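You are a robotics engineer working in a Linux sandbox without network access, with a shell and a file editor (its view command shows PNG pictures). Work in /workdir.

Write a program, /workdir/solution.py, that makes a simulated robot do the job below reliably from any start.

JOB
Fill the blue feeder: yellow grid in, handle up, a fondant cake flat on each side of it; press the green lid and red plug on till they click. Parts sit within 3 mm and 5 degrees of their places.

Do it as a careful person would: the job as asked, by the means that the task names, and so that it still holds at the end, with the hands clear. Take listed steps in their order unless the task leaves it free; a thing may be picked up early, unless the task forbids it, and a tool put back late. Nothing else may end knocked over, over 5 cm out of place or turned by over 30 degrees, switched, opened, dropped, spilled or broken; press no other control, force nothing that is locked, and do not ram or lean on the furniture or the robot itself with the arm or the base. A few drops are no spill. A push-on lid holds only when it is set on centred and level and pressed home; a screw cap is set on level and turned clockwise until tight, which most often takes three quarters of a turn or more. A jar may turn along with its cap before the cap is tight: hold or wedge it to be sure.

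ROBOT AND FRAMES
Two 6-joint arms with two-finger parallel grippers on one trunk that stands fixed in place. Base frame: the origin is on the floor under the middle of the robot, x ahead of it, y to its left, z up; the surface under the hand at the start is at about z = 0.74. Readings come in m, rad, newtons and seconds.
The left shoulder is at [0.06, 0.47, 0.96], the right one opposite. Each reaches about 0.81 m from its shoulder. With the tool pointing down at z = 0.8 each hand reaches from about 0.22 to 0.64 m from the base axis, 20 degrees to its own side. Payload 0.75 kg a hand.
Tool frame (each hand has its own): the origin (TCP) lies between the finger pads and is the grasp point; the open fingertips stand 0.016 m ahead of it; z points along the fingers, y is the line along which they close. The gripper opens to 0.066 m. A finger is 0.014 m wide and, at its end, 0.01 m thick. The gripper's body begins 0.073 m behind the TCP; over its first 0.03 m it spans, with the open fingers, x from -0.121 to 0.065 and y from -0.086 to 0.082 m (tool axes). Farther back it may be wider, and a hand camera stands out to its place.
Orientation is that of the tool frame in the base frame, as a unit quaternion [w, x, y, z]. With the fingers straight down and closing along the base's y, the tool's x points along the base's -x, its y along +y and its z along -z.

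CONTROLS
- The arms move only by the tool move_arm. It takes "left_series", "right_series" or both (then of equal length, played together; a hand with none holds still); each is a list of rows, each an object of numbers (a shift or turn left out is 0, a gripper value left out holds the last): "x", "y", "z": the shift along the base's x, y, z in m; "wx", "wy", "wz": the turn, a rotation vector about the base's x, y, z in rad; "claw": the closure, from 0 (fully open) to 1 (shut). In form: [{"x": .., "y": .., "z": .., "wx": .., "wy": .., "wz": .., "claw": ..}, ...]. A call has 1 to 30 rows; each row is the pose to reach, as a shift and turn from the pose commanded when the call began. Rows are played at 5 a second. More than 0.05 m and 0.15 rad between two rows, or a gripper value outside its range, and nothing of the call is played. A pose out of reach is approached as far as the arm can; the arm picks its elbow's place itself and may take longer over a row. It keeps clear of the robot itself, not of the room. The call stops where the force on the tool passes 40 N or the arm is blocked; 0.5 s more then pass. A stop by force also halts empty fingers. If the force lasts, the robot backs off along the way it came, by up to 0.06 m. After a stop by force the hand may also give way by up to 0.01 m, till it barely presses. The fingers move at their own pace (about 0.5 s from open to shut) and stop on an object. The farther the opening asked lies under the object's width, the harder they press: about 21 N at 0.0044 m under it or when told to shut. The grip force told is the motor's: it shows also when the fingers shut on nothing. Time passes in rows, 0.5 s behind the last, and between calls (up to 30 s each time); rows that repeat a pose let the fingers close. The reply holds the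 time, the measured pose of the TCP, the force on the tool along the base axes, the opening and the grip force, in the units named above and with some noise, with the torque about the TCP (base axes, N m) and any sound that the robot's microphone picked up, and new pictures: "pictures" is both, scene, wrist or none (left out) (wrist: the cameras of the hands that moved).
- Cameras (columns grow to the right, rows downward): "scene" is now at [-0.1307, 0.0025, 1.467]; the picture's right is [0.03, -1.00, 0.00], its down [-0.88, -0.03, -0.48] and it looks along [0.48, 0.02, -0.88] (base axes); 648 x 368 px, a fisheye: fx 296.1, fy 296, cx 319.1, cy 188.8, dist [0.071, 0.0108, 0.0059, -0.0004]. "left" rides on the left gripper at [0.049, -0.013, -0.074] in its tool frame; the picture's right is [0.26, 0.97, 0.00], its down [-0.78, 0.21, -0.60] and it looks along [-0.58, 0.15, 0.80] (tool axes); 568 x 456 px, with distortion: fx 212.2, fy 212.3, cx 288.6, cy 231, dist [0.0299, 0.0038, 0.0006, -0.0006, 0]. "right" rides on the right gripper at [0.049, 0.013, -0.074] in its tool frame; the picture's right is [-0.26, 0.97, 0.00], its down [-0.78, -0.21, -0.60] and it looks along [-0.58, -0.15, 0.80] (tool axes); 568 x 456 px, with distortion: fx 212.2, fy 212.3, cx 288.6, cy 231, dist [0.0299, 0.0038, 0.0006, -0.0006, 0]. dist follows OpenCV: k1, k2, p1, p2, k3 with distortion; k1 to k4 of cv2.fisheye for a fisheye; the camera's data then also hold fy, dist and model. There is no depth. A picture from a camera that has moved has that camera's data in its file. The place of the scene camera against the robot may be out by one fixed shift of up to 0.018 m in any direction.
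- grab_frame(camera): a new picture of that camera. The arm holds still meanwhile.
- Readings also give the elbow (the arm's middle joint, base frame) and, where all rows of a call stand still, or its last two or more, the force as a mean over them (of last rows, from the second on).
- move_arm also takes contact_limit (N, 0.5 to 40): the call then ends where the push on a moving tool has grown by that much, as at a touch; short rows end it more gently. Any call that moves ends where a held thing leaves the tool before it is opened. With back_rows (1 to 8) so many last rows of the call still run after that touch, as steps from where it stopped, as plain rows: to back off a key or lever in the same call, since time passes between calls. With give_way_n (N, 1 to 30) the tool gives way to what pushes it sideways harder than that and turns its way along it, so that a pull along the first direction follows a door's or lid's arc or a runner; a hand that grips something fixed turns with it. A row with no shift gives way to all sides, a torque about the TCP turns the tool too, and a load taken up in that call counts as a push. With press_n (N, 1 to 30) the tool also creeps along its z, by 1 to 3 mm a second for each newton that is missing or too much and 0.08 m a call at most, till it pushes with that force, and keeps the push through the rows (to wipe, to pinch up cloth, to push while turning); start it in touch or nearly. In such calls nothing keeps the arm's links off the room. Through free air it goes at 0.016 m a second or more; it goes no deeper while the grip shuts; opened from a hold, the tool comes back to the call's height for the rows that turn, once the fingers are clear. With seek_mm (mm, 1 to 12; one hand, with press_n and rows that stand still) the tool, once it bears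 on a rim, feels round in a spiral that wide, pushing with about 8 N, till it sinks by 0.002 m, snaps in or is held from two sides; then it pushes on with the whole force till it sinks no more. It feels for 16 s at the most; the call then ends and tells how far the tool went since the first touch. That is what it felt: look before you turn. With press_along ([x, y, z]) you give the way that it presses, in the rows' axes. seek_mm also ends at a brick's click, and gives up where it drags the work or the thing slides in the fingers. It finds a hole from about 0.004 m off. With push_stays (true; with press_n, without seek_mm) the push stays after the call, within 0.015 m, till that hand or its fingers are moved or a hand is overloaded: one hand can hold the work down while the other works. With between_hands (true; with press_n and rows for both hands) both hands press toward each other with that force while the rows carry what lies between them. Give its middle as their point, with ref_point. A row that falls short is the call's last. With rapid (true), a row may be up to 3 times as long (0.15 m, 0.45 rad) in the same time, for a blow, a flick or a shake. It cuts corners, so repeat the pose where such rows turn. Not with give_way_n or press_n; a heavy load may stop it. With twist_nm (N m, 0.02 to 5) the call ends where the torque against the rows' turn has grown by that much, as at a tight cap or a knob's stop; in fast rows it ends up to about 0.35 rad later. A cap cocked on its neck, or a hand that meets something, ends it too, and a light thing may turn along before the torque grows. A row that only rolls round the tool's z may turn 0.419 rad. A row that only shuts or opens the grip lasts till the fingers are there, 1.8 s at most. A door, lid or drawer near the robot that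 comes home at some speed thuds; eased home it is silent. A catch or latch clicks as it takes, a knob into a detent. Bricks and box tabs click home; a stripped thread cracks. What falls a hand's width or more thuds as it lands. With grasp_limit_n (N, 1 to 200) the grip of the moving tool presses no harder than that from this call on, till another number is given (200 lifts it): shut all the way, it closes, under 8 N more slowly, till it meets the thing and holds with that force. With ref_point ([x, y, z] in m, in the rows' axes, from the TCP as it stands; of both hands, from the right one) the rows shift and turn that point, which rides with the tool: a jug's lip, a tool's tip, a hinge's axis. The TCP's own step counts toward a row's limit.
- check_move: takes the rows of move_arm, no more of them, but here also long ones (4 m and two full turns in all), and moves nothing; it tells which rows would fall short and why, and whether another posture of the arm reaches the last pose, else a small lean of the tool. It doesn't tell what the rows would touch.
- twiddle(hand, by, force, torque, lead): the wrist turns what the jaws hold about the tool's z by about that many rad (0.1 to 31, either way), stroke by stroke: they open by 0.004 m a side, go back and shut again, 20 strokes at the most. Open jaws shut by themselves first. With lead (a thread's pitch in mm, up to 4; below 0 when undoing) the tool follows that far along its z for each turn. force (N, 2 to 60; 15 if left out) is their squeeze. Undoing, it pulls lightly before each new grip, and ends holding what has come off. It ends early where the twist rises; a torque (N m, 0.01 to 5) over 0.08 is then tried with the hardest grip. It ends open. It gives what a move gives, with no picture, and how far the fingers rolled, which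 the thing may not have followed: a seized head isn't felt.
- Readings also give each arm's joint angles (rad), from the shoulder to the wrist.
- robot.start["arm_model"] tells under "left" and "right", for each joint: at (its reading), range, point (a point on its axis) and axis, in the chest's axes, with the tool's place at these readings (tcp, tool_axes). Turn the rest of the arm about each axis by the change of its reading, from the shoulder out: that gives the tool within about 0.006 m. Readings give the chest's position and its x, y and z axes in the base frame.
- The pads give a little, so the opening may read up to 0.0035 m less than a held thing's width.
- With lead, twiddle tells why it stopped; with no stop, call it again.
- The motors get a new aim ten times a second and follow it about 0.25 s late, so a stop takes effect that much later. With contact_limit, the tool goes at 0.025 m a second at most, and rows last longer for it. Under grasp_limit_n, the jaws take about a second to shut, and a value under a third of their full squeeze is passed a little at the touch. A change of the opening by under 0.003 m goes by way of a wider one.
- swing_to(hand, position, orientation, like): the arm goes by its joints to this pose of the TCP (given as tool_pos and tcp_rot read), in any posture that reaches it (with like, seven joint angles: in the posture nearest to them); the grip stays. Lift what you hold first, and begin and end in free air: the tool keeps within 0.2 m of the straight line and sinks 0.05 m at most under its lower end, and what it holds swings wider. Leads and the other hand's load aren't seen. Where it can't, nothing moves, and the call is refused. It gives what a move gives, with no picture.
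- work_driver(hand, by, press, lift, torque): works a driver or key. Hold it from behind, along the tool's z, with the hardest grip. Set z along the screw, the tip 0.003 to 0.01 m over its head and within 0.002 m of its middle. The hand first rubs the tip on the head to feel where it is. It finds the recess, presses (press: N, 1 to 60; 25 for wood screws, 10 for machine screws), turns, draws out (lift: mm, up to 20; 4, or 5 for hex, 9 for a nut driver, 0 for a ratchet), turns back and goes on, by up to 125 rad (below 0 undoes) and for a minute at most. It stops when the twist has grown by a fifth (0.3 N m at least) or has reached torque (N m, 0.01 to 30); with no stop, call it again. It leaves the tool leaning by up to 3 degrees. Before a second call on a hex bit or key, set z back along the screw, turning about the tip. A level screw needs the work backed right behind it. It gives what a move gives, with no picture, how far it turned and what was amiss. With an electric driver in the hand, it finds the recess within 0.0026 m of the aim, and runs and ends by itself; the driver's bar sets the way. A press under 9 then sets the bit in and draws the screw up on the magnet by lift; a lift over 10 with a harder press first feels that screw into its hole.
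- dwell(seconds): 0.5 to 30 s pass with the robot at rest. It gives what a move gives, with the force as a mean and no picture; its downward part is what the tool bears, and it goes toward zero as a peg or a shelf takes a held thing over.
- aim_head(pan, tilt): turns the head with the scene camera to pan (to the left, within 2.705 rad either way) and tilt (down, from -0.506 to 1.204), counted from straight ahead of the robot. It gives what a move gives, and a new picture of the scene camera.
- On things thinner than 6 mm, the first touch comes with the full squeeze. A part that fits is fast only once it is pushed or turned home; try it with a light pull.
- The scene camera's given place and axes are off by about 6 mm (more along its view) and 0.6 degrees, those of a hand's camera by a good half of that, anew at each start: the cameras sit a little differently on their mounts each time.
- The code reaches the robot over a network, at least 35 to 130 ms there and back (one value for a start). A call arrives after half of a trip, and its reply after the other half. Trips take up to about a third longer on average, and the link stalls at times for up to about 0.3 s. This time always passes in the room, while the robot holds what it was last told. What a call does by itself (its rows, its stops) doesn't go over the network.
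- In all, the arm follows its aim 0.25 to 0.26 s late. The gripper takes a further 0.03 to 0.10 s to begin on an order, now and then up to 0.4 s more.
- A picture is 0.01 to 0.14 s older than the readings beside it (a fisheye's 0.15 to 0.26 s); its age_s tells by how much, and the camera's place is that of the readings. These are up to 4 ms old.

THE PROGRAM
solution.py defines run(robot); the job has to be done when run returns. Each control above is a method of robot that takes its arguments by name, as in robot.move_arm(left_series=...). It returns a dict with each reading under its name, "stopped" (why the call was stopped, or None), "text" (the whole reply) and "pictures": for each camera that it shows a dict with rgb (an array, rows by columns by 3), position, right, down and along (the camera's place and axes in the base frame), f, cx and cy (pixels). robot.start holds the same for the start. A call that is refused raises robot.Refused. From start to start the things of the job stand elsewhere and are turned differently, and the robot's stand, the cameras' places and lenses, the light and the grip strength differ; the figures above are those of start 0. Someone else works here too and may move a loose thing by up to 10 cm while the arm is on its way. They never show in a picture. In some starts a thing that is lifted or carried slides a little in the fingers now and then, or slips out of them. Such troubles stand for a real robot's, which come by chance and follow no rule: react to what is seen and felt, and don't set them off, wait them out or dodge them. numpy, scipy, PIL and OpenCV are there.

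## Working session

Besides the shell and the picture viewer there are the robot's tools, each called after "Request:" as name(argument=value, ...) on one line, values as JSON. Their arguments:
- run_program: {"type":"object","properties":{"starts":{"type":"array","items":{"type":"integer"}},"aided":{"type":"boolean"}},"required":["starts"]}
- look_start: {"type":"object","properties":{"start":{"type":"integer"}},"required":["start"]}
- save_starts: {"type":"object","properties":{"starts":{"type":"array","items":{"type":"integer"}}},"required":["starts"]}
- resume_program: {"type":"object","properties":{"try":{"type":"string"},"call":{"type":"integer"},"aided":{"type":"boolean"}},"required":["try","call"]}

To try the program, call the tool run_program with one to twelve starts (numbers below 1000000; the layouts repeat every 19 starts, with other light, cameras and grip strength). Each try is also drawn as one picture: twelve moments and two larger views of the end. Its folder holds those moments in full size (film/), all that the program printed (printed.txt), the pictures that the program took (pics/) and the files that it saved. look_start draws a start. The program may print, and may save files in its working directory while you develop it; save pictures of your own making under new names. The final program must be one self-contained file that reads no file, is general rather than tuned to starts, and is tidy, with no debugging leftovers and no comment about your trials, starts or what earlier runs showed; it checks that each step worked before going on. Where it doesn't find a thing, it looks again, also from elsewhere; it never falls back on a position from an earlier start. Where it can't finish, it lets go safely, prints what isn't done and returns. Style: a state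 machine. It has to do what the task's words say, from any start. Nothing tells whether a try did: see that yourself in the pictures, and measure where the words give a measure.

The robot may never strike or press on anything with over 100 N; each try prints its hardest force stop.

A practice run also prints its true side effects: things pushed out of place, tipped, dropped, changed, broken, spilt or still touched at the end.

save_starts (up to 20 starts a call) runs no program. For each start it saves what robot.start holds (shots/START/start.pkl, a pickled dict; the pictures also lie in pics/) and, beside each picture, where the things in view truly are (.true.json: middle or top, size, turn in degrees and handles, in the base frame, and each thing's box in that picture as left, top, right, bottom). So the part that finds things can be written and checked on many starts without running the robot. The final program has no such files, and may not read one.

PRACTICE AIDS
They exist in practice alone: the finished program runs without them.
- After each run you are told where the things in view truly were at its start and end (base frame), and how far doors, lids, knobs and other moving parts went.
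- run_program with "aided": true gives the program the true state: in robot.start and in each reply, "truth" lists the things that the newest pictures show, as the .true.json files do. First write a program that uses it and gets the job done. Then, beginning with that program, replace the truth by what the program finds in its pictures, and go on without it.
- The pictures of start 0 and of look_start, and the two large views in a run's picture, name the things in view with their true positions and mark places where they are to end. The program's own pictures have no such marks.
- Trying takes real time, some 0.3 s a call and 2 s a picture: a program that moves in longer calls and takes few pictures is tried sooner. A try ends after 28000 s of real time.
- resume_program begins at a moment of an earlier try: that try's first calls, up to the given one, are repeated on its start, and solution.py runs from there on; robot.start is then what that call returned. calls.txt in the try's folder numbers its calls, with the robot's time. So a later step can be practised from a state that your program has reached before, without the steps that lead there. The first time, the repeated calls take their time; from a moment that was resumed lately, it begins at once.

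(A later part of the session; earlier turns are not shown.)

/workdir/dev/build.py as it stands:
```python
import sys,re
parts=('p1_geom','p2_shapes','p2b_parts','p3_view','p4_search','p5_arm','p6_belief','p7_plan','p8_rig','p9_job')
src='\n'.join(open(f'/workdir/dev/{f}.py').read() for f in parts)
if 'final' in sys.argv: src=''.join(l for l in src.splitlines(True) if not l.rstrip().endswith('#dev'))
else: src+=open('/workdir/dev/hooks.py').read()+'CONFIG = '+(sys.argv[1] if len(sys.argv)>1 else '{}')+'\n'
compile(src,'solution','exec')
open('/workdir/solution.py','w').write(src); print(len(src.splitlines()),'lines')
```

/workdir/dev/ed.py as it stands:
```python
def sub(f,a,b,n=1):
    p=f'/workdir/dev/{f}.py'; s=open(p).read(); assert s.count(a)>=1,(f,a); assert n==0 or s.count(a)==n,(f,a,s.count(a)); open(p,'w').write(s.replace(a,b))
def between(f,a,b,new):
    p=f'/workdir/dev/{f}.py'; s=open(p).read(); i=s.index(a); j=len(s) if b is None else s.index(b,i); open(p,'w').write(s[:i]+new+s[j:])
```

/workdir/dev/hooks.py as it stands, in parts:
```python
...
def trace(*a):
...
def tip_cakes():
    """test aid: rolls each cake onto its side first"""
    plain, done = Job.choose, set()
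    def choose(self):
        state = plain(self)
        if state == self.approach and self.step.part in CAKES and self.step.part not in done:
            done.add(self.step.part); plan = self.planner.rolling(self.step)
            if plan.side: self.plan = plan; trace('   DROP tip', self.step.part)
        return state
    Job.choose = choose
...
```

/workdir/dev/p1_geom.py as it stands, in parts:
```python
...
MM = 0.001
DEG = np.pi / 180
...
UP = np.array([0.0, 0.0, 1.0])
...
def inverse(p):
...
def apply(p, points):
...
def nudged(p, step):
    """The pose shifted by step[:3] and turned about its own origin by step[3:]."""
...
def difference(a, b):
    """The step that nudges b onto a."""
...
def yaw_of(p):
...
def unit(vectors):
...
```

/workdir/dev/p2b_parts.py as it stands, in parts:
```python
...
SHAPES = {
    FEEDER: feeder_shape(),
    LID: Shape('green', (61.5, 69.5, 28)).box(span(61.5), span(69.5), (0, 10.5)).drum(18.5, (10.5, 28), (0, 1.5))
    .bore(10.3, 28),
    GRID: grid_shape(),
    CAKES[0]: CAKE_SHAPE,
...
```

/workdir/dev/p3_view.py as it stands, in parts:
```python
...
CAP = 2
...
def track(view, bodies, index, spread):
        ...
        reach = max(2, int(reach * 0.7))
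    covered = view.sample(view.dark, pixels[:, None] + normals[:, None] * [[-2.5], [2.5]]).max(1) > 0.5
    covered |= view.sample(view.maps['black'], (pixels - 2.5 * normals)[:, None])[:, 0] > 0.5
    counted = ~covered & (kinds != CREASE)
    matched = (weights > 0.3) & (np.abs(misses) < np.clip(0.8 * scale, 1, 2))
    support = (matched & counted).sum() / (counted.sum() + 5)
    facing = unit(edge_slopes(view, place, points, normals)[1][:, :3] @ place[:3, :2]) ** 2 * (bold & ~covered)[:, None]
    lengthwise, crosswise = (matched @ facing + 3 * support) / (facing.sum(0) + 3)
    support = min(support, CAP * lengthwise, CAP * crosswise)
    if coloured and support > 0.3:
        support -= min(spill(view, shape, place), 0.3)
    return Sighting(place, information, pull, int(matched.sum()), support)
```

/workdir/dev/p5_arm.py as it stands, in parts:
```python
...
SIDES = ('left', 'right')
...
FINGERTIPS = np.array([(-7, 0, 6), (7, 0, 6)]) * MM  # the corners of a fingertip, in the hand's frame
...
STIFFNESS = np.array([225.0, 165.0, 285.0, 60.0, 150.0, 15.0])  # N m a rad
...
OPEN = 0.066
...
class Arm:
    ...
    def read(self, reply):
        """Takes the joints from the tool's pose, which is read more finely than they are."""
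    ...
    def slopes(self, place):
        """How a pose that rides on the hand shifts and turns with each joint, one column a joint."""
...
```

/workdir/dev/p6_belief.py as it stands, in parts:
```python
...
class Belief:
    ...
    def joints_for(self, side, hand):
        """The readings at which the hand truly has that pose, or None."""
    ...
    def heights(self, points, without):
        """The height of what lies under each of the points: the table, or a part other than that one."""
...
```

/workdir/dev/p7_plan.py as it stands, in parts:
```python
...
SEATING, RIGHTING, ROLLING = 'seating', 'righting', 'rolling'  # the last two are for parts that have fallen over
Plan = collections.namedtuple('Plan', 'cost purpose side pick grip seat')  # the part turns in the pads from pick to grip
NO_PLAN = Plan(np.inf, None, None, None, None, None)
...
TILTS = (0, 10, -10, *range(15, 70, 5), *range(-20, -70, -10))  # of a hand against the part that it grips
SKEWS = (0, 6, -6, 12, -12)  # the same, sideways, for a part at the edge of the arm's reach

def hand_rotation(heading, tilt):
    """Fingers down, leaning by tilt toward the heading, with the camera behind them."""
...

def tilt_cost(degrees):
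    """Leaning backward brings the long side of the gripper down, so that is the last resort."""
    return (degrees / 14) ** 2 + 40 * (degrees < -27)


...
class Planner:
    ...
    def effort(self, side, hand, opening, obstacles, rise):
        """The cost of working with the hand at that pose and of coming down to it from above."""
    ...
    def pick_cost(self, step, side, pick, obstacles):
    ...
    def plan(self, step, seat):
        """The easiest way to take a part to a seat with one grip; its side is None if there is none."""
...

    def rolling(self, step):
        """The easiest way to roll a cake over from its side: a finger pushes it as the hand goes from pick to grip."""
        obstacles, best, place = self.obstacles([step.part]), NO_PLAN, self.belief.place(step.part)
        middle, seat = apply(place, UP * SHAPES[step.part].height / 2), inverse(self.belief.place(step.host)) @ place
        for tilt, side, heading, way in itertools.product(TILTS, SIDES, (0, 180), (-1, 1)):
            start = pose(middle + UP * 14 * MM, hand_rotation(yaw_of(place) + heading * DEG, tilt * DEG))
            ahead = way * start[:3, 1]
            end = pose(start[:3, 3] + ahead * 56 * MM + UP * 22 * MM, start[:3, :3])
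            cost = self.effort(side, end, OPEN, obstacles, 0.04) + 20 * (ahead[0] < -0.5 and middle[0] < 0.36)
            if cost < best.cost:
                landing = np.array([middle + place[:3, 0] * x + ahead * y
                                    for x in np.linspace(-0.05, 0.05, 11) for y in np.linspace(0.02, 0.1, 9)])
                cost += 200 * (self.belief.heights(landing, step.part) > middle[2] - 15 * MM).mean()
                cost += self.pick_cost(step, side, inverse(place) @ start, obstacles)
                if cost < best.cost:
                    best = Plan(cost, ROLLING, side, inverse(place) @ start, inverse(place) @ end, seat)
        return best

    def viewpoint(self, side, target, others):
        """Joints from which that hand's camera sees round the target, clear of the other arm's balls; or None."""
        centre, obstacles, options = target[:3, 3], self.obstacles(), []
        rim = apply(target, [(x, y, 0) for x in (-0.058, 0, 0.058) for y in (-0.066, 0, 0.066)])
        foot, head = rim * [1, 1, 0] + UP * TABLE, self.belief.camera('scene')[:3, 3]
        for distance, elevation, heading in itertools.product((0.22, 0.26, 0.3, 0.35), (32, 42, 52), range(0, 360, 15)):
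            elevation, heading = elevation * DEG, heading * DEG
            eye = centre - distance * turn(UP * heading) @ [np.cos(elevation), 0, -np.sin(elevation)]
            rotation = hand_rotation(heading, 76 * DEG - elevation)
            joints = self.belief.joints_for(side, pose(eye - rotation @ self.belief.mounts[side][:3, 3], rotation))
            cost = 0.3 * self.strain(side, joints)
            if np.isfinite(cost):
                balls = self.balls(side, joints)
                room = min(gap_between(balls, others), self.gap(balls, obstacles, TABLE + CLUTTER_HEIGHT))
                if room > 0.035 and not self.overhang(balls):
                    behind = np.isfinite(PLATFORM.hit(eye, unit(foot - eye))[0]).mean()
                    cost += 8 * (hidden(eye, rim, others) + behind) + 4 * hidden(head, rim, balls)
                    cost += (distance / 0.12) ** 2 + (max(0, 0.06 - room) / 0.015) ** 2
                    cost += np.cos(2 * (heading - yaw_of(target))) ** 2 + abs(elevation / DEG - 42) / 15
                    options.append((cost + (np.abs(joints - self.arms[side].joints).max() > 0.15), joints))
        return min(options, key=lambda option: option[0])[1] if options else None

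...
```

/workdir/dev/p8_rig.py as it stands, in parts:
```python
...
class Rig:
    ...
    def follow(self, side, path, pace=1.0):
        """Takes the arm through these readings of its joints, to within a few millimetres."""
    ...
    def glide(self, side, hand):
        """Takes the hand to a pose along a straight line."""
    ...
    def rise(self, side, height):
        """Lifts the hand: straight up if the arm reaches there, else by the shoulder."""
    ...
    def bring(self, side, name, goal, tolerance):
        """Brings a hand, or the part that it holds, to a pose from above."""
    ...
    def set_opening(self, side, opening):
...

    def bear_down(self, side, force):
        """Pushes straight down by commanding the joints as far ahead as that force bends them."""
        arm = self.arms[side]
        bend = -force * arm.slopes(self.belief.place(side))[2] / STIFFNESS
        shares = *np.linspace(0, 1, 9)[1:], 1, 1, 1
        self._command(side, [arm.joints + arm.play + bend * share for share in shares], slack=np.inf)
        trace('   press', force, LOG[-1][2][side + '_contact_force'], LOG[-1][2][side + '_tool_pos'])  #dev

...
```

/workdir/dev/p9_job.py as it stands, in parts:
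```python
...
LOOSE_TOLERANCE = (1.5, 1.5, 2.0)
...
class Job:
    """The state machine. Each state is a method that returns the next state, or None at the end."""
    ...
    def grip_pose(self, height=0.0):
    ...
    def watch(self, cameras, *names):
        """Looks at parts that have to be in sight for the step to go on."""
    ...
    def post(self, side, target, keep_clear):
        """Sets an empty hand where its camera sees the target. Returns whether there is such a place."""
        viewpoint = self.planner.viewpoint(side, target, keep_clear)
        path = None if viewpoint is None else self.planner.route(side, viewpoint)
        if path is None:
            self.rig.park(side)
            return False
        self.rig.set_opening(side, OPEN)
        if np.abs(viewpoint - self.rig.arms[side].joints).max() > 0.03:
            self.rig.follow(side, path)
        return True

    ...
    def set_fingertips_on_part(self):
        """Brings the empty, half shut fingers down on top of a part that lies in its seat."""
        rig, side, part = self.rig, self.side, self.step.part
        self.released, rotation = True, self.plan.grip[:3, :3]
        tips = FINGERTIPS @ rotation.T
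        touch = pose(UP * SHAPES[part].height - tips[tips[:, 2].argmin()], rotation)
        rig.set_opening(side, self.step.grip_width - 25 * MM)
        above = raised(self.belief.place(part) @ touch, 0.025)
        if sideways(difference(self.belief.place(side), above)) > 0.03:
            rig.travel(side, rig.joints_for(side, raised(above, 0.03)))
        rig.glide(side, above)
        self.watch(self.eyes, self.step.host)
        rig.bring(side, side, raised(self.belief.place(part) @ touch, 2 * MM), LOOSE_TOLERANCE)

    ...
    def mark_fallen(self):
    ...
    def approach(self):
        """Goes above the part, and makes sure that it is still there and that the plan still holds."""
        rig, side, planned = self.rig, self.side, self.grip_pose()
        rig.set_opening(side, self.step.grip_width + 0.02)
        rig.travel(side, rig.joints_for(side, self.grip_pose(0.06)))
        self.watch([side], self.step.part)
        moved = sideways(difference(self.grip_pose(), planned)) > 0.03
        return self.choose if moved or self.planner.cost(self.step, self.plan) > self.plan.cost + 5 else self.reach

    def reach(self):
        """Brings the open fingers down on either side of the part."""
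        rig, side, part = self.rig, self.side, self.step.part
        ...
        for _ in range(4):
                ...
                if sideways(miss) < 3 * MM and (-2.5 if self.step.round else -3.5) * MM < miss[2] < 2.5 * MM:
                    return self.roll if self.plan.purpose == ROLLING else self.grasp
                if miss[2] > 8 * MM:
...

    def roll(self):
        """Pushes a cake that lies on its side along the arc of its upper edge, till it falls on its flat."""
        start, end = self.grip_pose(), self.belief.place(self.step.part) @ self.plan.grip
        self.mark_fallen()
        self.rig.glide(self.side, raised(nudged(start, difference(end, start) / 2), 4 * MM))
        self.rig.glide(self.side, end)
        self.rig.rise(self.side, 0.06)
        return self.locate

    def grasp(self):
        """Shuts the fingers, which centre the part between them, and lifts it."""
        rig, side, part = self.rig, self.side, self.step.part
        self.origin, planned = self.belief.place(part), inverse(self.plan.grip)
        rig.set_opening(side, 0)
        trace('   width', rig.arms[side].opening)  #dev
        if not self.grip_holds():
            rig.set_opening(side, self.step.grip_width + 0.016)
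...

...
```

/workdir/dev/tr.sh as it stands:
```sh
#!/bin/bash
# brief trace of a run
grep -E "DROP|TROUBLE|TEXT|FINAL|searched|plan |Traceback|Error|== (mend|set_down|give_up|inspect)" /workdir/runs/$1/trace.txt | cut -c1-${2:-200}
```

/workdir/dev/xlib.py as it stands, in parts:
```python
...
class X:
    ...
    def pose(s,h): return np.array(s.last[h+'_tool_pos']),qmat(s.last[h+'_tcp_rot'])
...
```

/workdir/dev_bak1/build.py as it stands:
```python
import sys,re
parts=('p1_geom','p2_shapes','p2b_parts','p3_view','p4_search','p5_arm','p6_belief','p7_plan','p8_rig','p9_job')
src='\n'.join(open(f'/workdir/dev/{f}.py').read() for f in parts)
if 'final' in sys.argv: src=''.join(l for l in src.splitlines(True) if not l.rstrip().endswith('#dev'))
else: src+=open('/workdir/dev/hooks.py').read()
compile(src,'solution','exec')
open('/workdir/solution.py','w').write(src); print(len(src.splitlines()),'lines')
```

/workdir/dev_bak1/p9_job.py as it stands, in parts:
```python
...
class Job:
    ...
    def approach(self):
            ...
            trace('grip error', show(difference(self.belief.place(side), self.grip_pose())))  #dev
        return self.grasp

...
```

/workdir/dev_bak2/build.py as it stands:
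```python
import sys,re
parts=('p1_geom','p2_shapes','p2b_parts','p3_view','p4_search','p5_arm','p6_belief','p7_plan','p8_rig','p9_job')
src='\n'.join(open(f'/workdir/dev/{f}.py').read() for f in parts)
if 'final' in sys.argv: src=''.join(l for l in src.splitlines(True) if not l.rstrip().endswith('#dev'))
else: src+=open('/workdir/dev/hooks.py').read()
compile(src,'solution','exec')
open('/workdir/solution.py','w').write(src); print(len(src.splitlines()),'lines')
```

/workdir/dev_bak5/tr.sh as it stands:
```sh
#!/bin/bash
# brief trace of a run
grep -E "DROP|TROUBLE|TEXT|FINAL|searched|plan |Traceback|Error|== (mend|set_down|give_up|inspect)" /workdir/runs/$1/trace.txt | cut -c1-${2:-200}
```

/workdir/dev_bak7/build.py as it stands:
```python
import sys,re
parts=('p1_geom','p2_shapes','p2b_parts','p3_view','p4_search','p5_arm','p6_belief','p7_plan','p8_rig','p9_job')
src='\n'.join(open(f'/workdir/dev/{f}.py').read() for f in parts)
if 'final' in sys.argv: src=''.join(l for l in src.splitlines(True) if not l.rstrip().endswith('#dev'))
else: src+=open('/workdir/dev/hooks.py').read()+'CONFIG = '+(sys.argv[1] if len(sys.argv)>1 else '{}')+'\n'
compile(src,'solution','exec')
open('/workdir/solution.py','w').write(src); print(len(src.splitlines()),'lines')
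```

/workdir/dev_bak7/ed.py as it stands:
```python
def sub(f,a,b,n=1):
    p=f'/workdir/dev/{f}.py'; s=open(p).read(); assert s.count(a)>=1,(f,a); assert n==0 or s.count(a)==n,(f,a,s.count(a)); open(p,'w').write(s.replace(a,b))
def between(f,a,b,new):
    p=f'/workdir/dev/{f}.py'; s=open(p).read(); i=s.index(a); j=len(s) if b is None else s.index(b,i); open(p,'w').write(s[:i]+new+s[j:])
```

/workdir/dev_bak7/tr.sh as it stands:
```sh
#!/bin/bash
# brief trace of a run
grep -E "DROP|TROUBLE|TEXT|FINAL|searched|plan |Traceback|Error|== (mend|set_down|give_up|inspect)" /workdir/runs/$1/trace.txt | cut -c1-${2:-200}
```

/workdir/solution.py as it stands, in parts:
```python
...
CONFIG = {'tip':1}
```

```bash
cd /workdir; python3 - <<'E'
exec(open('/workdir/dev/ed.py').read())
sub('p3_view',"CAP = 2\n","")
sub('p3_view',"min(support, CAP * lengthwise, CAP * crosswise)","min(support, 2 * lengthwise, 2 * crosswise)")
between('p7_plan',"    def rolling(self","    def viewpoint(",'''    def rolling(self, step):
        """The easiest way to roll a cake over from its side: the fingertips draw its top along from pick to grip."""
        obstacles, best, place = self.obstacles([step.part]), NO_PLAN, self.belief.place(step.part)
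        middle, seat = apply(place, UP * SHAPES[step.part].height / 2), inverse(self.belief.place(step.host)) @ place
        top = np.r_[middle[:2], self.belief.top(step.part)]
        for tilt, side, heading, way in itertools.product(TILTS, SIDES, (0, 180), (-1, 1)):
            rotation = hand_rotation(yaw_of(place) + heading * DEG, tilt * DEG)
            ahead = way * rotation[:, 1]
            start = touching(top + ahead * 13 * MM, rotation)
            end = nudged(start, np.r_[ahead * 40 * MM - UP * 18 * MM, 0, 0, 0])
            cost = self.effort(side, end, 0, obstacles, 0.04) + 20 * (ahead[0] < -0.5 and middle[0] < 0.36)
            if cost < best.cost:
                landing = np.array([middle + place[:3, 0] * x + ahead * y
                                    for x in np.linspace(-0.05, 0.05, 11) for y in np.linspace(0.02, 0.08, 7)])
                cost += 200 * (self.belief.heights(landing, step.part) > middle[2] - 15 * MM).mean()
                cost += self.pick_cost(step, side, inverse(place) @ start, obstacles)
                if cost < best.cost:
                    best = Plan(cost, ROLLING, side, inverse(place) @ start, inverse(place) @ end, seat)
        return best

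''')
sub('p7_plan',"def tilt_cost(",'''def touching(point, rotation):
    """The pose of a hand, so turned, whose fingertips rest on that point."""
    tips = FINGERTIPS @ rotation.T
    return pose(point - tips[tips[:, 2].argmin()], rotation)


def tilt_cost(''')
sub('p9_job',"""        self.released, rotation = True, self.plan.grip[:3, :3]
        tips = FINGERTIPS @ rotation.T
        touch = pose(UP * SHAPES[part].height - tips[tips[:, 2].argmin()], rotation)
""","""        self.released, touch = True, touching(UP * SHAPES[part].height, self.plan.grip[:3, :3])
""")
sub('p9_job',"""        return self.choose if moved or self.planner.cost(self.step, self.plan) > self.plan.cost + 5 else self.reach
""","""        if self.plan.purpose == ROLLING:
            return self.choose if moved else self.roll
        return self.choose if moved or self.planner.cost(self.step, self.plan) > self.plan.cost + 5 else self.reach
""")
sub('p9_job',"return self.roll if self.plan.purpose == ROLLING else self.grasp","return self.grasp")
between('p9_job',"    def roll(self","    def grasp(",'''    def roll(self):
        """Presses on a cake that lies on its side, near an edge, and draws that edge along till the cake falls flat."""
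        rig, side, part = self.rig, self.side, self.step.part
        rig.glide(side, self.grip_pose(0.025))
        self.watch([side], part)
        rig.set_opening(side, 0)
        rig.bring(side, side, self.grip_pose(2 * MM), LOOSE_TOLERANCE)
        start = self.grip_pose(-7 * MM)
        way = difference(self.belief.place(part) @ self.plan.grip, start)
        self.mark_fallen()
        rig.follow(side, [rig.joints_for(side, nudged(start, way * [share, share, share ** 3, 0, 0, 0]))
                          for share in np.linspace(0, 1, 9)], 0.3)
        rig.rise(side, 0.08)
        return self.locate

''')
E
python3 dev/build.py "{'tip':1}"; awk 'length>120{print FILENAME": "FNR": "length}' dev/p*.py | while read a; do f=${a%%:*}; n=$(echo $a | cut -d: -f2); sed -n "${n// /}p" $f | grep -v '#dev' | cut -c1-150; done
```

```text
2110 lines
        """Rows that turn a pose's error into independent measures, the sighting's own error in them, and their noise."""
Plan = collections.namedtuple('Plan', 'cost purpose side pick grip seat')  # the part turns in the pads from pick to grip
        """Slides a cake to its place with the fingertips, which hold its top better than the grid does its underside."""
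```

Request:
run_program(starts=[86,88], aided=true)

```text
start 86: the program ran to its end; ended at 547 s after 252 calls; force stops 1, the hardest at 47 N; side effects: none; picture: runs/030_start86/film.png
truly, at the start (base frame, m): fondant feeder middle [0.286, 0.066, 0.767], turned -90.0 degrees; bee grid middle [0.301, 0.238, 0.762], turned -109.0 degrees; fondant cake middle [0.419, 0.182, 0.759], turned 84.0 degrees; fondant cake middle [0.282, 0.355, 0.759], turned -2.0 degrees; feeder lid middle [0.304, -0.076, 0.754], turned -88.0 degrees; vent plug middle [0.223, -0.179, 0.751], turned -79.0 degrees; marker pen middle [0.48, 0.13, 0.749], turned -82.0 degrees; top wax paper sheet middle [0.564, -0.193, 0.741]; middle wax paper sheet middle [0.563, -0.195, 0.741]; bottom wax paper sheet middle [0.562, -0.197, 0.74]; kitchen scale middle [0.29, -0.335, 0.749], turned -90.0 degrees; silicone spatula middle [0.51, 0.36, 0.746], turned -86.0 degrees; kitchen scale tare button middle [0.214, -0.39, 0.759], slid to -0.0 (shut 0.0, open 0.002); opened carton front flap middle [0.738, 0.117, 0.985], turned to -0.0 degrees (shut 0.0, open 150.0); yellow-ended wooden block middle [0.669, -0.322, 0.797], turned -135.0 degrees
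truly, at the end (base frame, m): fondant feeder middle [0.286, 0.069, 0.767], turned -91.0 degrees; feeder lid middle [0.286, 0.069, 0.8], turned 88.0 degrees; vent plug middle [0.286, 0.069, 0.817], turned 168.0 degrees; wire bow middle [0.498, 0.7, 0.75], turned -90.0 degrees; kitchen scale tare button middle [0.214, -0.39, 0.759], slid to -0.0 (shut 0.0, open 0.002); kitchen scale middle [0.29, -0.335, 0.749], turned -90.0 degrees; silicone spatula middle [0.51, 0.36, 0.746], turned -86.0 degrees; yellow-ended wooden block middle [0.669, -0.322, 0.797], turned -135.0 degrees; plain wooden block middle [0.672, -0.337, 0.759], turned -137.0 degrees
truly, parts that move: kitchen scale tare button slides from 0 (shut) to 2 (open) mm: -0 at the start, -0 to -0 on the way, -0 at the end; opened carton front flap turns from 0 (shut) to 150 (open) degrees: -0 at the start, -0 to -0 on the way, -0 at the end; opened carton left flap turns from 0 (shut) to 150 (open) degrees: -0 at the start, -0 to -0 on the way, -0 at the end
roll: stopped in row 12 (left hand): the force on the tool passed its limit at 47 N (the readings are from after the stop); the commanded pose is now the measured one
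The feeder is filled and shut.
t 546.5  grid [0.7 0.8 0.8 0.1 0.0 -0.0] TRUE 1.0 1.0 z767 yaw0 feeder [286, 69, 767];  first cake [0.5 -2.8 -0.1 -0.0 -0.0 0.5] TRUE -1.0 -2.5 z766 yaw0 feeder [286, 69, 767];  first cake [-0.1 -0.3 -0.2 0.0 -0.0 0.2] TRUE -1.0 0.5 z766 yaw0 feeder [286, 69, 767];  second cake [0.1 -0.8 0.0 0.0 0.0 -0.4] TRUE 1.0 -0.5 z766 yaw-1 feeder [286, 69, 767];  lid [0.9 0.0 1.4 0.0 -0.5 -0.2] TRUE 0.0 0.0 z800 yaw0 feeder [287, 69, 767];  plug [0.0 -0.2 -0.5 -0.1 -0.2 0.0] TRUE 0.0 0.0 z817 yaw80 feeder [286, 69, 800]

start 88: the program ran to its end; ended at 533 s after 269 calls; force stops 0; side effects: none; picture: runs/030_start88/film.png
truly, at the start (base frame, m): fondant feeder middle [0.323, 0.057, 0.767], turned -89.0 degrees; bee grid middle [0.417, 0.205, 0.762], turned -98.0 degrees; fondant cake middle [0.354, 0.397, 0.759], turned 102.0 degrees; fondant cake middle [0.467, 0.342, 0.759], turned 99.0 degrees; feeder lid middle [0.33, -0.102, 0.754], turned -85.0 degrees; vent plug middle [0.275, -0.202, 0.751], turned -88.0 degrees; marker pen middle [0.53, 0.13, 0.749], turned -82.0 degrees; kitchen scale middle [0.34, -0.335, 0.749], turned -90.0 degrees; top wax paper sheet middle [0.614, -0.193, 0.741]; middle wax paper sheet middle [0.613, -0.195, 0.741]; bottom wax paper sheet middle [0.612, -0.197, 0.74]; kitchen scale tare button middle [0.264, -0.39, 0.759], slid to -0.0 (shut 0.0, open 0.002); silicone spatula middle [0.56, 0.36, 0.746], turned -86.0 degrees
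truly, at the end (base frame, m): fondant feeder middle [0.321, 0.056, 0.767], turned -88.0 degrees; feeder lid middle [0.321, 0.056, 0.8], turned 92.0 degrees; vent plug middle [0.321, 0.056, 0.817], turned 165.0 degrees; kitchen scale tare button middle [0.264, -0.39, 0.759], slid to -0.0 (shut 0.0, open 0.002); kitchen scale middle [0.34, -0.335, 0.749], turned -90.0 degrees; wire bow middle [0.548, 0.7, 0.75], turned -90.0 degrees; silicone spatula middle [0.56, 0.36, 0.746], turned -86.0 degrees
truly, parts that move: kitchen scale tare button slides from 0 (shut) to 2 (open) mm: -0 at the start, -0 to -0 on the way, -0 at the end; opened carton left flap turns from 0 (shut) to 150 (open) degrees: -0 at the start, -0 to -0 on the way, -0 at the end; opened carton front flap turns from 0 (shut) to 150 (open) degrees: -0 at the start, -0 to -0 on the way, -0 at the end
The feeder is filled and shut.
t 532.7  grid [0.6 0.2 0.8 -0.0 0.2 -0.1] TRUE 1.0 -0.0 z767 yaw0 feeder [323, 57, 767];  first cake [2.4 1.0 -0.2 -0.0 -0.0 -0.2] TRUE 2.5 0.5 z766 yaw0 feeder [323, 57, 767];  first cake [0.1 0.2 -0.1 -0.0 -0.1 -0.7] TRUE -0.6 -0.5 z766 yaw0 feeder [323, 57, 767];  second cake [1.5 0.3 -0.2 0.0 -0.0 -0.0] TRUE 0.5 -0.5 z766 yaw0 feeder [323, 57, 767];  lid [0.2 0.0 -0.0 0.3 -0.4 -0.1] TRUE 0.0 0.0 z800 yaw0 feeder [322, 57, 767];  plug [-0.1 -0.2 -0.7 0.3 -0.4 0.0] TRUE 0.0 0.0 z817 yaw74 feeder [321, 56, 800]
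```

```bash
cd /workdir; bash dev/tr.sh 030_start86; echo; bash dev/tr.sh 030_start88; grep -n -A8 "== roll" runs/030_start86/trace.txt | cut -c1-220 | head -60; cat dev/q.py
```

```text
  4 plan grid left 3.6 tilt 0 skew 0 seating 0
  7 plan grid left 3.7 tilt 0 skew 0 seating 0
 47 FINAL offset grid [0.7 0.8 0.8 0.1 0.0 -0.0] TRUE 1.0 1.0 z767 yaw0 feeder [286, 69, 767]
 47 plan first cake left 0.0 tilt 0 skew 0 seating 0
 47    DROP tip first cake
 63    searched ['left', 'right', 'scene'] missing [] EST [388. 187. 759.] tilt 0 TRUE [(282, 355, 759, 0), (384, 182, 759, 0)]
 63 plan first cake left 0.0 tilt 0 skew 0 seating 0
 99 FINAL offset first cake [0.5 -2.8 -0.1 -0.0 -0.0 0.5] TRUE -1.0 -2.5 z766 yaw0 feeder [286, 69, 767]
 99 == mend first cake
116 FINAL offset first cake [-0.1 -0.3 -0.2 0.0 -0.0 0.2] TRUE -1.0 0.5 z766 yaw0 feeder [286, 69, 767]
116 plan second cake left 0.5 tilt 0 skew 0 seating 0
116    DROP tip second cake
128    TEXT stopped in row 12 (left hand): the force on the tool passed its limit at 47 N (the readings are from after the stop); the commanded pose is now the measured one
128 TROUBLE stopped in row 12 (left hand): the force on the tool passed its limit at 47 N (the readings are from after the stop); the commanded pose is now the measured one
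132    searched ['left', 'right', 'scene'] missing [] EST [294. 373. 759.] tilt 0 TRUE [(291, 370, 759, 0), (317, 68, 766, 0)]
132 plan second cake left 0.5 tilt 0 skew 0 seating 0
169 FINAL offset second cake [0.1 -0.8 0.0 0.0 0.0 -0.4] TRUE 1.0 -0.5 z766 yaw-1 feeder [286, 69, 767]
169 plan lid right 0.6 tilt -10 skew 0 seating 0
209    TEXT heard: snap
213 FINAL offset lid [0.9 0.0 1.4 0.0 -0.5 -0.2] TRUE 0.0 0.0 z800 yaw0 feeder [287, 69, 767]
213 plan plug right 0.9 tilt 10 skew 0 seating 0
245    TEXT heard: snap
249 FINAL offset plug [0.0 -0.2 -0.5 -0.1 -0.2 0.0] TRUE 0.0 0.0 z817 yaw80 feeder [286, 69, 800]

  4 plan grid left 3.6 tilt 0 skew 0 seating 0
 45 FINAL offset grid [0.6 0.2 0.8 -0.0 0.2 -0.1] TRUE 1.0 -0.0 z767 yaw0 feeder [323, 57, 767]
 45 plan first cake left 0.0 tilt 0 skew 0 seating 0
 45    DROP tip first cake
 61    searched ['left', 'right', 'scene'] missing [] EST [416. 407. 759.] tilt 0 TRUE [(401, 403, 759, 0), (467, 342, 759, 0)]
 61 plan first cake left 0.0 tilt 0 skew 0 seating 0
101 FINAL offset first cake [2.4 1.0 -0.2 -0.0 -0.0 -0.2] TRUE 2.5 0.5 z766 yaw0 feeder [323, 57, 767]
101 == mend first cake
126 FINAL offset first cake [0.1 0.2 -0.1 -0.0 -0.1 -0.7] TRUE -0.6 -0.5 z766 yaw0 feeder [323, 57, 767]
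126 plan second cake left 0.0 tilt 0 skew 0 seating 0
126    DROP tip second cake
143    searched ['left', 'right', 'scene'] missing [] EST [450. 335. 759.] tilt 0 TRUE [(291, 57, 766, 0), (433, 335, 759, 0)]
143 plan second cake left 0.0 tilt 0 skew 0 seating 0
180 FINAL offset second cake [1.5 0.3 -0.2 0.0 -0.0 -0.0] TRUE 0.5 -0.5 z766 yaw0 feeder [323, 57, 767]
180 plan lid right 1.0 tilt -10 skew 0 seating 0
222    TEXT heard: snap
226 FINAL offset lid [0.2 0.0 -0.0 0.3 -0.4 -0.1] TRUE 0.0 0.0 z800 yaw0 feeder [322, 57, 767]
226 plan plug right 1.1 tilt 15 skew 0 seating 0
261    TEXT heard: snap
265 FINAL offset plug [-0.1 -0.2 -0.7 0.3 -0.4 0.0] TRUE 0.0 0.0 z817 yaw74 feeder [321, 56, 800]
45: 50 == roll first cake
46- 52    see l:firs 0.91/73/3
47- 58    steer 1.3/20 0.2/18 0.6/14 0.4/9 0.6/5 0.7/1 [-1.0 0.0 1.3 0.3 -0.1 -0.0]
48- 60 == locate first cake
49- 62    see r:feed 0.97/287/3  s:feed 0.86/114/1  l:feed 0.92/73/3
50- 63    see first cake[386.7 187.5 -0.1 -0.1 0.1 84.3]1.60  first cake[364.2 180.7 29.9 70.0 67.1 62.8]0.81  first cake[402.1 176.8 29.5 -71.9 -63.9 67.1]0.96  first cake[364.0 182.5 29.3 71.4 67.8 63.4]0.99  first cak
51- 63    searched ['left', 'right', 'scene'] missing [] EST [388. 187. 759.] tilt 0 TRUE [(282, 355, 759, 0), (384, 182, 759, 0)]
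52- 63 == choose first cake
53- 63 plan first cake left 0.0 tilt 0 skew 0 seating 0
--
95:120 == roll second cake
96-122    see l:seco 0.89/88/0
97-127    steer 0.5/10 0.3/6 0.2/2 0.1/0 [0.1 0.2 0.1 0.3 0.2 0.1]
98-128    TEXT stopped in row 12 (left hand): the force on the tool passed its limit at 47 N (the readings are from after the stop); the commanded pose is now the measured one
99-128 TROUBLE stopped in row 12 (left hand): the force on the tool passed its limit at 47 N (the readings are from after the stop); the commanded pose is now the measured one
100-128 == recover second cake
101-129 == locate second cake
102-131    see r:feed 0.95/265/1  s:feed 0.92/134/1  l:feed -
103-132    see second cake[294.0 372.1 0.2 0.0 0.0 -3.9]1.32  second cake[294.4 373.2 0.2 0.0 0.0 -3.9]1.34  second cake[293.2 355.7 14.1 -75.6 2.7 -3.1]0.74  second cake[295.7 389.7 14.5 74.5 -1.7 -4.4]0.82  second cake
exec(open('/workdir/dev/lib.py').read())
log=pickle.load(open(f'runs/{sys.argv[1]}/log.pkl','rb')); side=sys.argv[4]
for i in range(int(sys.argv[2]),int(sys.argv[3])+1):
    n,kw,r,ex=log[i]; rows=kw.get(side+'_series') or []
    print(i,n,len(rows),'t%.1f'%r['t'],'F',r[side+'_contact_force'],'p',r[side+'_tool_pos'],'q',np.array(r[side+'_joint angles'])[[0,1,3,4,5,6]],'w',r[side+'_width'],{k:round(v,4) for k,v in rows[-1].items()} if rows and '-r' in sys.argv else '')
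```

```bash
cd /workdir; python3 - <<'E'
exec(open('/workdir/dev/ed.py').read())
sub('p7_plan',"""            start = touching(top + ahead * 13 * MM, rotation)
            end = nudged(start, np.r_[ahead * 40 * MM - UP * 18 * MM, 0, 0, 0])
            cost = self.effort(side, end, 0, obstacles, 0.04)""","""            start = touching(top + ahead * (ROLL_AT - OPEN / 2), rotation)
            end = nudged(start, np.r_[ahead * 38 * MM - UP * 14 * MM, 0, 0, 0])
            cost = self.effort(side, end, OPEN, obstacles, 0.04)""")
sub('p7_plan',"the fingertips draw its top","a fingertip draws its top")
sub('p7_plan',"SKEWS = (0","ROLL_AT = 15.5 * MM\nSKEWS = (0")
sub('p9_job',"""        rig.glide(side, self.grip_pose(0.025))
        self.watch([side], part)
        rig.set_opening(side, 0)
""","""        rig.set_opening(side, OPEN)
        rig.glide(side, self.grip_pose(0.025))
        self.watch([side], part)
""")
sub('p9_job',"start = self.grip_pose(-7 * MM)","start = self.grip_pose(-6 * MM)")
E
python3 dev/build.py "{'tip':1,'todo':['first cake','second cake'],'cap':150}"
```

```text
2111 lines
```

Request:
run_program(starts=[89], aided=true)

```text
start 89: the program ran to its end; ended at 151 s after 48 calls; force stops 0; side effects: feeder cake2 is still touched; picture: runs/031_start89/film.png
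truly, at the start (base frame, m): fondant feeder middle [0.368, 0.04, 0.767], turned -88.0 degrees; bee grid middle [0.341, 0.222, 0.762], turned -165.0 degrees; fondant cake middle [0.448, 0.455, 0.759], turned 151.0 degrees; fondant cake middle [0.482, 0.236, 0.759], turned 43.0 degrees; feeder lid middle [0.382, -0.099, 0.754], turned -92.0 degrees; vent plug middle [0.325, -0.206, 0.751], turned -53.0 degrees; kitchen scale middle [0.39, -0.335, 0.749], turned -90.0 degrees; marker pen middle [0.58, 0.13, 0.749], turned -82.0 degrees; kitchen scale tare button middle [0.314, -0.39, 0.759], slid to -0.0 (shut 0.0, open 0.002); silicone spatula middle [0.61, 0.36, 0.746], turned -86.0 degrees; top wax paper sheet middle [0.664, -0.193, 0.741]; middle wax paper sheet middle [0.663, -0.195, 0.741]; bottom wax paper sheet middle [0.662, -0.197, 0.74]
truly, at the end (base frame, m): fondant feeder middle [0.368, 0.04, 0.767], turned -88.0 degrees; bee grid middle [0.341, 0.222, 0.762], turned -165.0 degrees; fondant cake middle [0.448, 0.455, 0.759], turned 151.0 degrees; fondant cake middle [0.526, 0.192, 0.761], turned 35.0 degrees; feeder lid middle [0.382, -0.099, 0.754], turned -92.0 degrees; vent plug middle [0.325, -0.206, 0.751], turned -53.0 degrees; marker pen middle [0.581, 0.128, 0.749], turned -83.0 degrees; silicone spatula middle [0.61, 0.36, 0.746], turned -86.0 degrees; kitchen scale tare button middle [0.314, -0.39, 0.759], slid to -0.0 (shut 0.0, open 0.002); kitchen scale middle [0.39, -0.335, 0.749], turned -90.0 degrees; opened carton front flap middle [0.838, 0.117, 0.985], turned to -0.0 degrees (shut 0.0, open 150.0); opened carton left flap middle [0.868, 0.181, 0.989], turned to -0.0 degrees (shut 0.0, open 150.0); top wax paper sheet middle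 [0.664, -0.193, 0.741]; middle wax paper sheet middle [0.663, -0.195, 0.741]; bottom wax paper sheet middle [0.662, -0.197, 0.74]; opened fondant carton middle [0.938, 0.122, 0.863], turned -87.0 degrees
truly, parts that move: kitchen scale tare button slides from 0 (shut) to 2 (open) mm: -0 at the start, -0 to -0 on the way, -0 at the end; opened carton front flap turns from 0 (shut) to 150 (open) degrees: -0 at the start, -0 to -0 on the way, -0 at the end; opened carton left flap turns from 0 (shut) to 150 (open) degrees: -0 at the start, -0 to -0 on the way, -0 at the end
1344, in follow
    self._command(side, aims[:-1] + [0.25 * last + 0.75 * aims[-1], aims[-1]])
    ~~~~~~~~~~~~~^^^^^^^^^^^^^^^^^^^^^^^^^^^^^^^^^^^^^^^^^^^^^^^^^^^^^^^^^^^^^
  File "solution.py", line 1323, in _command
    reply = self._take(self.robot.move_arm(**{side + '_series': rows}))
                       ~~~~~~~~~~~~~~~~~~~^^^^^^^^^^^^^^^^^^^^^^^^^^^^
  File "solution.py", line 2066, in call
    if LOG[-1][2]['t'] > CONFIG.get('cap', 1500): raise RuntimeError('dev time cap')
                                                  ^^^^^^^^^^^^^^^^^^^^^^^^^^^^^^^^^^
RuntimeError: dev time cap

t 151.2
```

```bash
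cd /workdir; cut -c1-330 runs/031_start89/trace.txt | head -60; python3 dev/q.py 031_start89 8 48 left | cut -c1-170
```

```text
  0 mount right True
  0 mount left True
  0 == survey 
  4 known ['feeder', 'lid', 'grid', 'first cake', 'second cake', 'plug']
  4 == choose 
  4 plan first cake left 0.0 tilt 0 skew 0 seating 0
  4    DROP tip first cake
  4 == approach first cake
  8    see l:firs 0.90/64/1
  8 == roll first cake
 11    see l:firs 0.77/108/1
 15    steer 1.8/12 0.7/7 0.4/4 0.3/-1 [-0.0 0.4 -1.0 -0.1 0.3 0.2]
 17 == locate first cake
 18    see 
 19    see first cake[508.2 204.4 21.7 -84.4 -33.9 32.9]0.79  first cake[482.3 232.4 22.0 86.2 32.9 34.1]0.81  first cake[488.3 216.9 -1.1 2.4 12.2 39.4]0.57  first cake[309.1 -244.6 24.7 0.9 -28.9 6.0]0.00  first cake[299.5 -241.4 20.0 14.7 -1.2 5.7]0.18  first cake[415.6 -118.7 49.9 74.4 0.7 4.0]0.27  first cake[492.9 219.4 0.
 19    searched ['left', 'right', 'scene'] missing [] EST [495. 219. 762.] tilt 90 TRUE [(448, 455, 759, 0), (497, 219, 761, 90)]
 19 == choose first cake
 19 plan first cake left 0.0 tilt 0 skew -90 rolling 90
 19 == approach first cake
 23    see l:firs 0.91/67/1
 23 == roll first cake
 26    see l:firs 0.93/77/1
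 32    steer 0.6/20 0.5/17 0.3/14 0.3/10 0.9/3 0.2/2 0.2/-1 [-0.0 -0.2 -0.5 0.2 -0.6 -0.1]
 34 == locate first cake
 35    see 
 36    see first cake[510.3 210.9 21.5 86.2 27.8 27.4]1.38  first cake[532.5 179.8 21.8 -87.5 -27.5 27.9]1.37  first cake[530.3 202.7 16.7 20.6 -34.1 30.3]0.22  first cake[514.9 193.6 24.5 -9.7 25.3 34.1]0.34  first cake[528.7 191.3 1.0 -12.5 -10.1 33.0]0.67  first cake[518.3 195.8 8.4 3.2 15.0 35.1]0.38  first cake[529.2 183.0 
 36    searched ['left', 'right', 'scene'] missing [] EST [521. 195. 762.] tilt 89 TRUE [(448, 455, 759, 0), (522, 196, 761, 90)]
 36 == choose first cake
 36 plan first cake left 0.2 tilt 0 skew -89 rolling 89
 36 == approach first cake
 39    see l:firs 0.94/72/0
 39 == roll first cake
 42    see l:firs 0.92/77/1
 47    steer 1.3/19 0.8/16 0.2/10 0.4/6 0.6/4 0.5/-0 [-0.6 0.5 -0.1 0.3 0.2 0.0]
 48 Traceback (most recent call last):
  File "solution.py", line 2104, in run
    job.run()
    ~~~~~~~^^
  File "solution.py", line 1495, in run
    state = self.give_up() if count == MOST_STATES else state()
                                                        ~~~~~^^
  File "solution.py", line 1769, in roll
    rig.rise(side, 0.08)
    ~~~~~~~~^^^^^^^^^^^^
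  File "solution.py", line 1366, in rise
    self.glide(side, above)
    ~~~~~~~~~~^^^^^^^^^^^^^
  File "solution.py", line 1358, in glide
    self.follow(side, [self.joints_for(side, nudged(start, step * part)) for part in parts], 0.5)
    ~~~~~~~~~~~^^^^^^^^^^^^^^^^^^^^^^^^^^^^^^^^^^^^^^^^^^^^^^^^^^^^^^^^^^^^^^^^^^^^^^^^^^^^^^^^^^
  File "solution.py", line 1344, in follow
    self._command(side, aims[:-1] + [0.25 * last + 0.75 * aims[-1], aims[-1]])
    ~~~~~~~~~~~~~^^^^^^^^^^^^^^^^^^^^^^^^^^^^^^^^^^^^^^^^^^^^^^^^^^^^^^^^^^^^^
  File "solution.py", line 1323, in _command
    reply = self._take(self.robot.move_arm(**{side + '_series': rows}))
                       ~~~~~~~~~~~~~~~~~~~^^^^^^^^^^^^^^^^^^^^^^^^^^^^
  File "solution.py", line 2066, in call
    if LOG[-1][2]['t'] > CONFIG.get('cap', 1500): raise RuntimeError('dev time cap')
                                                  ^^^^^^^^^^^^^^^^^^^^^^^^^^^^^^^^^^
RuntimeError: dev time cap
8 move_arm 1 t32.4 F [-7.6, 3.9, 1.4] p [0.4694, 0.2511, 0.847] q [ 0.49  0.53  1.54  0.01  1.09 -1.92] w 0.0619 
9 move_arm 1 t34.0 F [-4.4, 2.5, 1.1] p [0.4691, 0.2513, 0.8469] q [ 0.49  0.53  1.54  0.01  1.09 -1.92] w 0.0659 
10 move_arm 5 t35.6 F [1.3, 0.5, 4.2] p [0.4665, 0.2508, 0.8174] q [ 0.49  0.56  1.58  0.02  0.99 -1.87] w 0.0659 
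11 move_arm 1 t36.4 F [0.1, -0.8, 3.8] p [0.4664, 0.2508, 0.8172] q [ 0.49  0.56  1.58  0.02  0.99 -1.87] w 0.0659 
12 move_arm 3 t37.8 F [-7.1, 3.2, 3.3] p [0.4749, 0.2512, 0.808] q [ 0.48  0.6   1.55  0.02  0.98 -1.88] w 0.0659 
13 move_arm 1 t38.6 F [-1.9, 1.1, 2.1] p [0.4732, 0.2518, 0.8035] q [ 0.48  0.61  1.56  0.03  0.98 -1.89] w 0.0659 
14 move_arm 1 t39.4 F [1.0, -0.2, 3.7] p [0.4723, 0.2518, 0.8005] q [ 0.48  0.62  1.56  0.03  0.98 -1.89] w 0.0659 
15 move_arm 1 t40.2 F [0.2, -1.2, 4.2] p [0.4724, 0.2517, 0.7952] q [ 0.48  0.62  1.57  0.03  0.96 -1.89] w 0.0659 
16 move_arm 12 t43.2 F [-9.3, 5.4, 2.6] p [0.4958, 0.2254, 0.7784] q [ 0.5   0.75  1.38  0.02  1.02 -1.87] w 0.0659 
17 move_arm 10 t45.8 F [2.2, -0.2, -5.7] p [0.4988, 0.2221, 0.8592] q [ 0.51  0.64  1.3   0.02  1.22 -1.86] w 0.0659 
18 move_arm 1 t46.6 F [1.9, -0.9, -4.9] p [0.4989, 0.222, 0.8596] q [ 0.51  0.64  1.3   0.02  1.22 -1.86] w 0.0659 
19 move_arm 1 t47.5 F [1.9, -0.8, -5.5] p [0.4991, 0.2221, 0.8598] q [ 0.51  0.64  1.3   0.02  1.22 -1.86] w 0.0659 
20 move_arm 1 t78.3 F [1.5, 0.1, -2.3] p [0.5004, 0.221, 0.8667] q [ 0.51  0.62  1.29  0.02  1.22 -1.86] w 0.062 
21 move_arm 30 t85.0 F [10.6, -6.1, -2.3] p [0.4882, 0.2277, 0.8557] q [ 0.52  0.61  1.36  0.    1.19 -0.13] w 0.062 
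22 move_arm 26 t90.9 F [10.3, -6.8, -3.0] p [0.4782, 0.2311, 0.8525] q [0.51 0.59 1.41 0.01 1.18 1.28] w 0.062 
23 move_arm 1 t91.7 F [9.8, -5.4, -2.4] p [0.4782, 0.2311, 0.8526] q [0.51 0.59 1.41 0.02 1.18 1.28] w 0.062 
24 move_arm 1 t92.8 F [1.5, -0.6, -4.3] p [0.4775, 0.2315, 0.8528] q [0.51 0.59 1.41 0.02 1.19 1.28] w 0.0662 
25 move_arm 6 t94.6 F [0.3, -0.1, 2.9] p [0.4826, 0.2303, 0.8234] q [0.5  0.62 1.46 0.06 1.06 1.25] w 0.0662 
26 move_arm 1 t95.4 F [-0.1, 0.7, 3.1] p [0.4825, 0.2305, 0.823] q [0.5  0.62 1.46 0.06 1.06 1.25] w 0.0662 
27 move_arm 1 t96.4 F [-1.6, 0.1, 3.9] p [0.4827, 0.2306, 0.8197] q [0.5  0.63 1.46 0.06 1.06 1.25] w 0.0662 
28 move_arm 1 t97.2 F [0.6, -0.7, 3.4] p [0.4837, 0.2302, 0.8163] q [0.5  0.63 1.46 0.06 1.04 1.25] w 0.0662 
29 move_arm 1 t98.0 F [1.5, -2.1, 3.5] p [0.4837, 0.2303, 0.8127] q [0.5  0.64 1.47 0.06 1.03 1.25] w 0.0662 
30 move_arm 1 t98.8 F [-7.2, 3.2, 1.4] p [0.4823, 0.2311, 0.8056] q [0.5  0.65 1.47 0.06 1.02 1.24] w 0.0662 
31 move_arm 1 t99.7 F [-0.3, 1.5, 3.3] p [0.4833, 0.2306, 0.8048] q [0.5  0.65 1.47 0.06 1.02 1.24] w 0.0662 
32 move_arm 1 t100.5 F [-1.2, 0.3, 3.5] p [0.4834, 0.2302, 0.802] q [0.5  0.66 1.47 0.06 1.01 1.24] w 0.0662 
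33 move_arm 10 t103.1 F [-7.9, 3.2, 6.8] p [0.513, 0.1988, 0.7958] q [0.52 0.79 1.24 0.07 1.09 1.26] w 0.0662 
34 move_arm 10 t105.7 F [1.7, -0.9, -5.6] p [0.5105, 0.1999, 0.8679] q [0.52 0.7  1.16 0.06 1.29 1.28] w 0.0662 
35 move_arm 1 t106.6 F [1.9, -1.0, -5.4] p [0.5106, 0.1999, 0.8685] q [0.52 0.7  1.15 0.06 1.3  1.28] w 0.0662 
36 move_arm 1 t107.5 F [2.2, -1.7, -5.6] p [0.5107, 0.1998, 0.8689] q [0.52 0.7  1.15 0.06 1.3  1.28] w 0.0662 
37 move_arm 1 t137.5 F [0.9, -1.1, -1.9] p [0.5127, 0.1986, 0.8764] q [0.52 0.69 1.15 0.06 1.3  1.28] w 0.062 
38 move_arm 6 t139.4 F [11.2, -7.0, -1.1] p [0.5081, 0.2121, 0.8528] q [0.51 0.69 1.23 0.03 1.23 1.15] w 0.062 
39 move_arm 1 t140.2 F [9.9, -7.5, -1.6] p [0.5081, 0.2122, 0.8529] q [0.51 0.69 1.23 0.03 1.23 1.15] w 0.062 
40 move_arm 1 t141.3 F [3.2, -1.7, -2.9] p [0.5083, 0.2125, 0.853] q [0.51 0.68 1.23 0.03 1.23 1.14] w 0.0662 
41 move_arm 6 t143.1 F [-0.4, 0.4, 3.3] p [0.5071, 0.2087, 0.8219] q [0.52 0.73 1.26 0.04 1.16 1.15] w 0.0662 
42 move_arm 1 t143.9 F [2.1, 0.2, 2.9] p [0.5072, 0.2087, 0.8214] q [0.52 0.73 1.26 0.04 1.16 1.15] w 0.0662 
43 move_arm 1 t144.9 F [-1.2, 0.1, 3.8] p [0.5082, 0.208, 0.8182] q [0.52 0.74 1.26 0.04 1.14 1.15] w 0.0662 
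44 move_arm 1 t145.7 F [-1.8, 1.3, 3.0] p [0.5092, 0.2091, 0.8125] q [0.52 0.75 1.26 0.03 1.13 1.15] w 0.0662 
45 move_arm 1 t146.5 F [-2.2, 1.2, 3.5] p [0.5095, 0.2092, 0.8084] q [0.52 0.75 1.26 0.03 1.12 1.15] w 0.0662 
46 move_arm 1 t147.4 F [0.5, -0.7, 3.4] p [0.5099, 0.2086, 0.8057] q [0.52 0.76 1.26 0.03 1.11 1.15] w 0.0662 
47 move_arm 1 t148.2 F [1.3, -1.4, 3.1] p [0.5085, 0.2093, 0.802] q [0.52 0.76 1.28 0.03 1.1  1.15] w 0.0662 
48 move_arm 12 t151.2 F [-12.5, 7.7, 2.8] p [0.5316, 0.1788, 0.7865] q [0.54 0.91 1.04 0.04 1.18 1.18] w 0.0662 
```

```bash
cd /workdir; python3 - <<'E'
exec(open('/workdir/dev/ed.py').read())
sub('p7_plan',"ROLL_AT = 15.5 * MM\n","")
sub('p7_plan',"""            start = touching(top + ahead * (ROLL_AT - OPEN / 2), rotation)
            end = nudged(start, np.r_[ahead * 38 * MM - UP * 14 * MM, 0, 0, 0])""","""            start = touching(top + ahead * (13.5 * MM - OPEN / 2), rotation)
            end = nudged(start, np.r_[ahead * 38 * MM - UP * 8 * MM, 0, 0, 0])""")
between('p8_rig',"    def bear_down(self","        shares =",'''    def bend(self, side, force):
        """How far the joints have to be commanded ahead for the hand to push straight down with that force."""
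        return -force * self.arms[side].slopes(self.belief.place(side))[2] / STIFFNESS

    def bear_down(self, side, force):
        arm, bend = self.arms[side], self.bend(side, force)
''')
sub('p9_job',"start = self.grip_pose(-6 * MM)","start, bend = self.grip_pose(), rig.bend(side, 8)")
sub('p9_job',"way * [share, share, share ** 3, 0, 0, 0]))\n","way * [share, share, share ** 2, 0, 0, 0])) + bend\n")
s=open('dev/hooks.py').read()
s=s.replace("""            done.add(self.step.part); plan = self.planner.rolling(self.step)
            if plan.side: self.plan = plan; trace('   DROP tip', self.step.part)""","""            tips.append(self.step.part)
            if tips.count(self.step.part) >= CONFIG['tip']: done.add(self.step.part)
            plan = self.planner.rolling(self.step); self.setbacks = 0
            if self.plan.purpose != ROLLING: plan = plan._replace(**{k: nudged(getattr(plan, k), np.r_[unit(plan.grip[:3, 3] - plan.pick[:3, 3]) * 2 * MM, 0, 0, 0]) for k in ('pick', 'grip')}) if plan.side else plan
            if plan.side: self.plan = plan; trace('   DROP tip', self.step.part)""")
s=s.replace("plain, done = Job.choose, set()","plain, done, tips = Job.choose, set(), []")
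open('dev/hooks.py','w').write(s)
E
python3 dev/build.py "{'tip':4,'todo':['first cake'],'cap':450}"
```

```text
2115 lines
```

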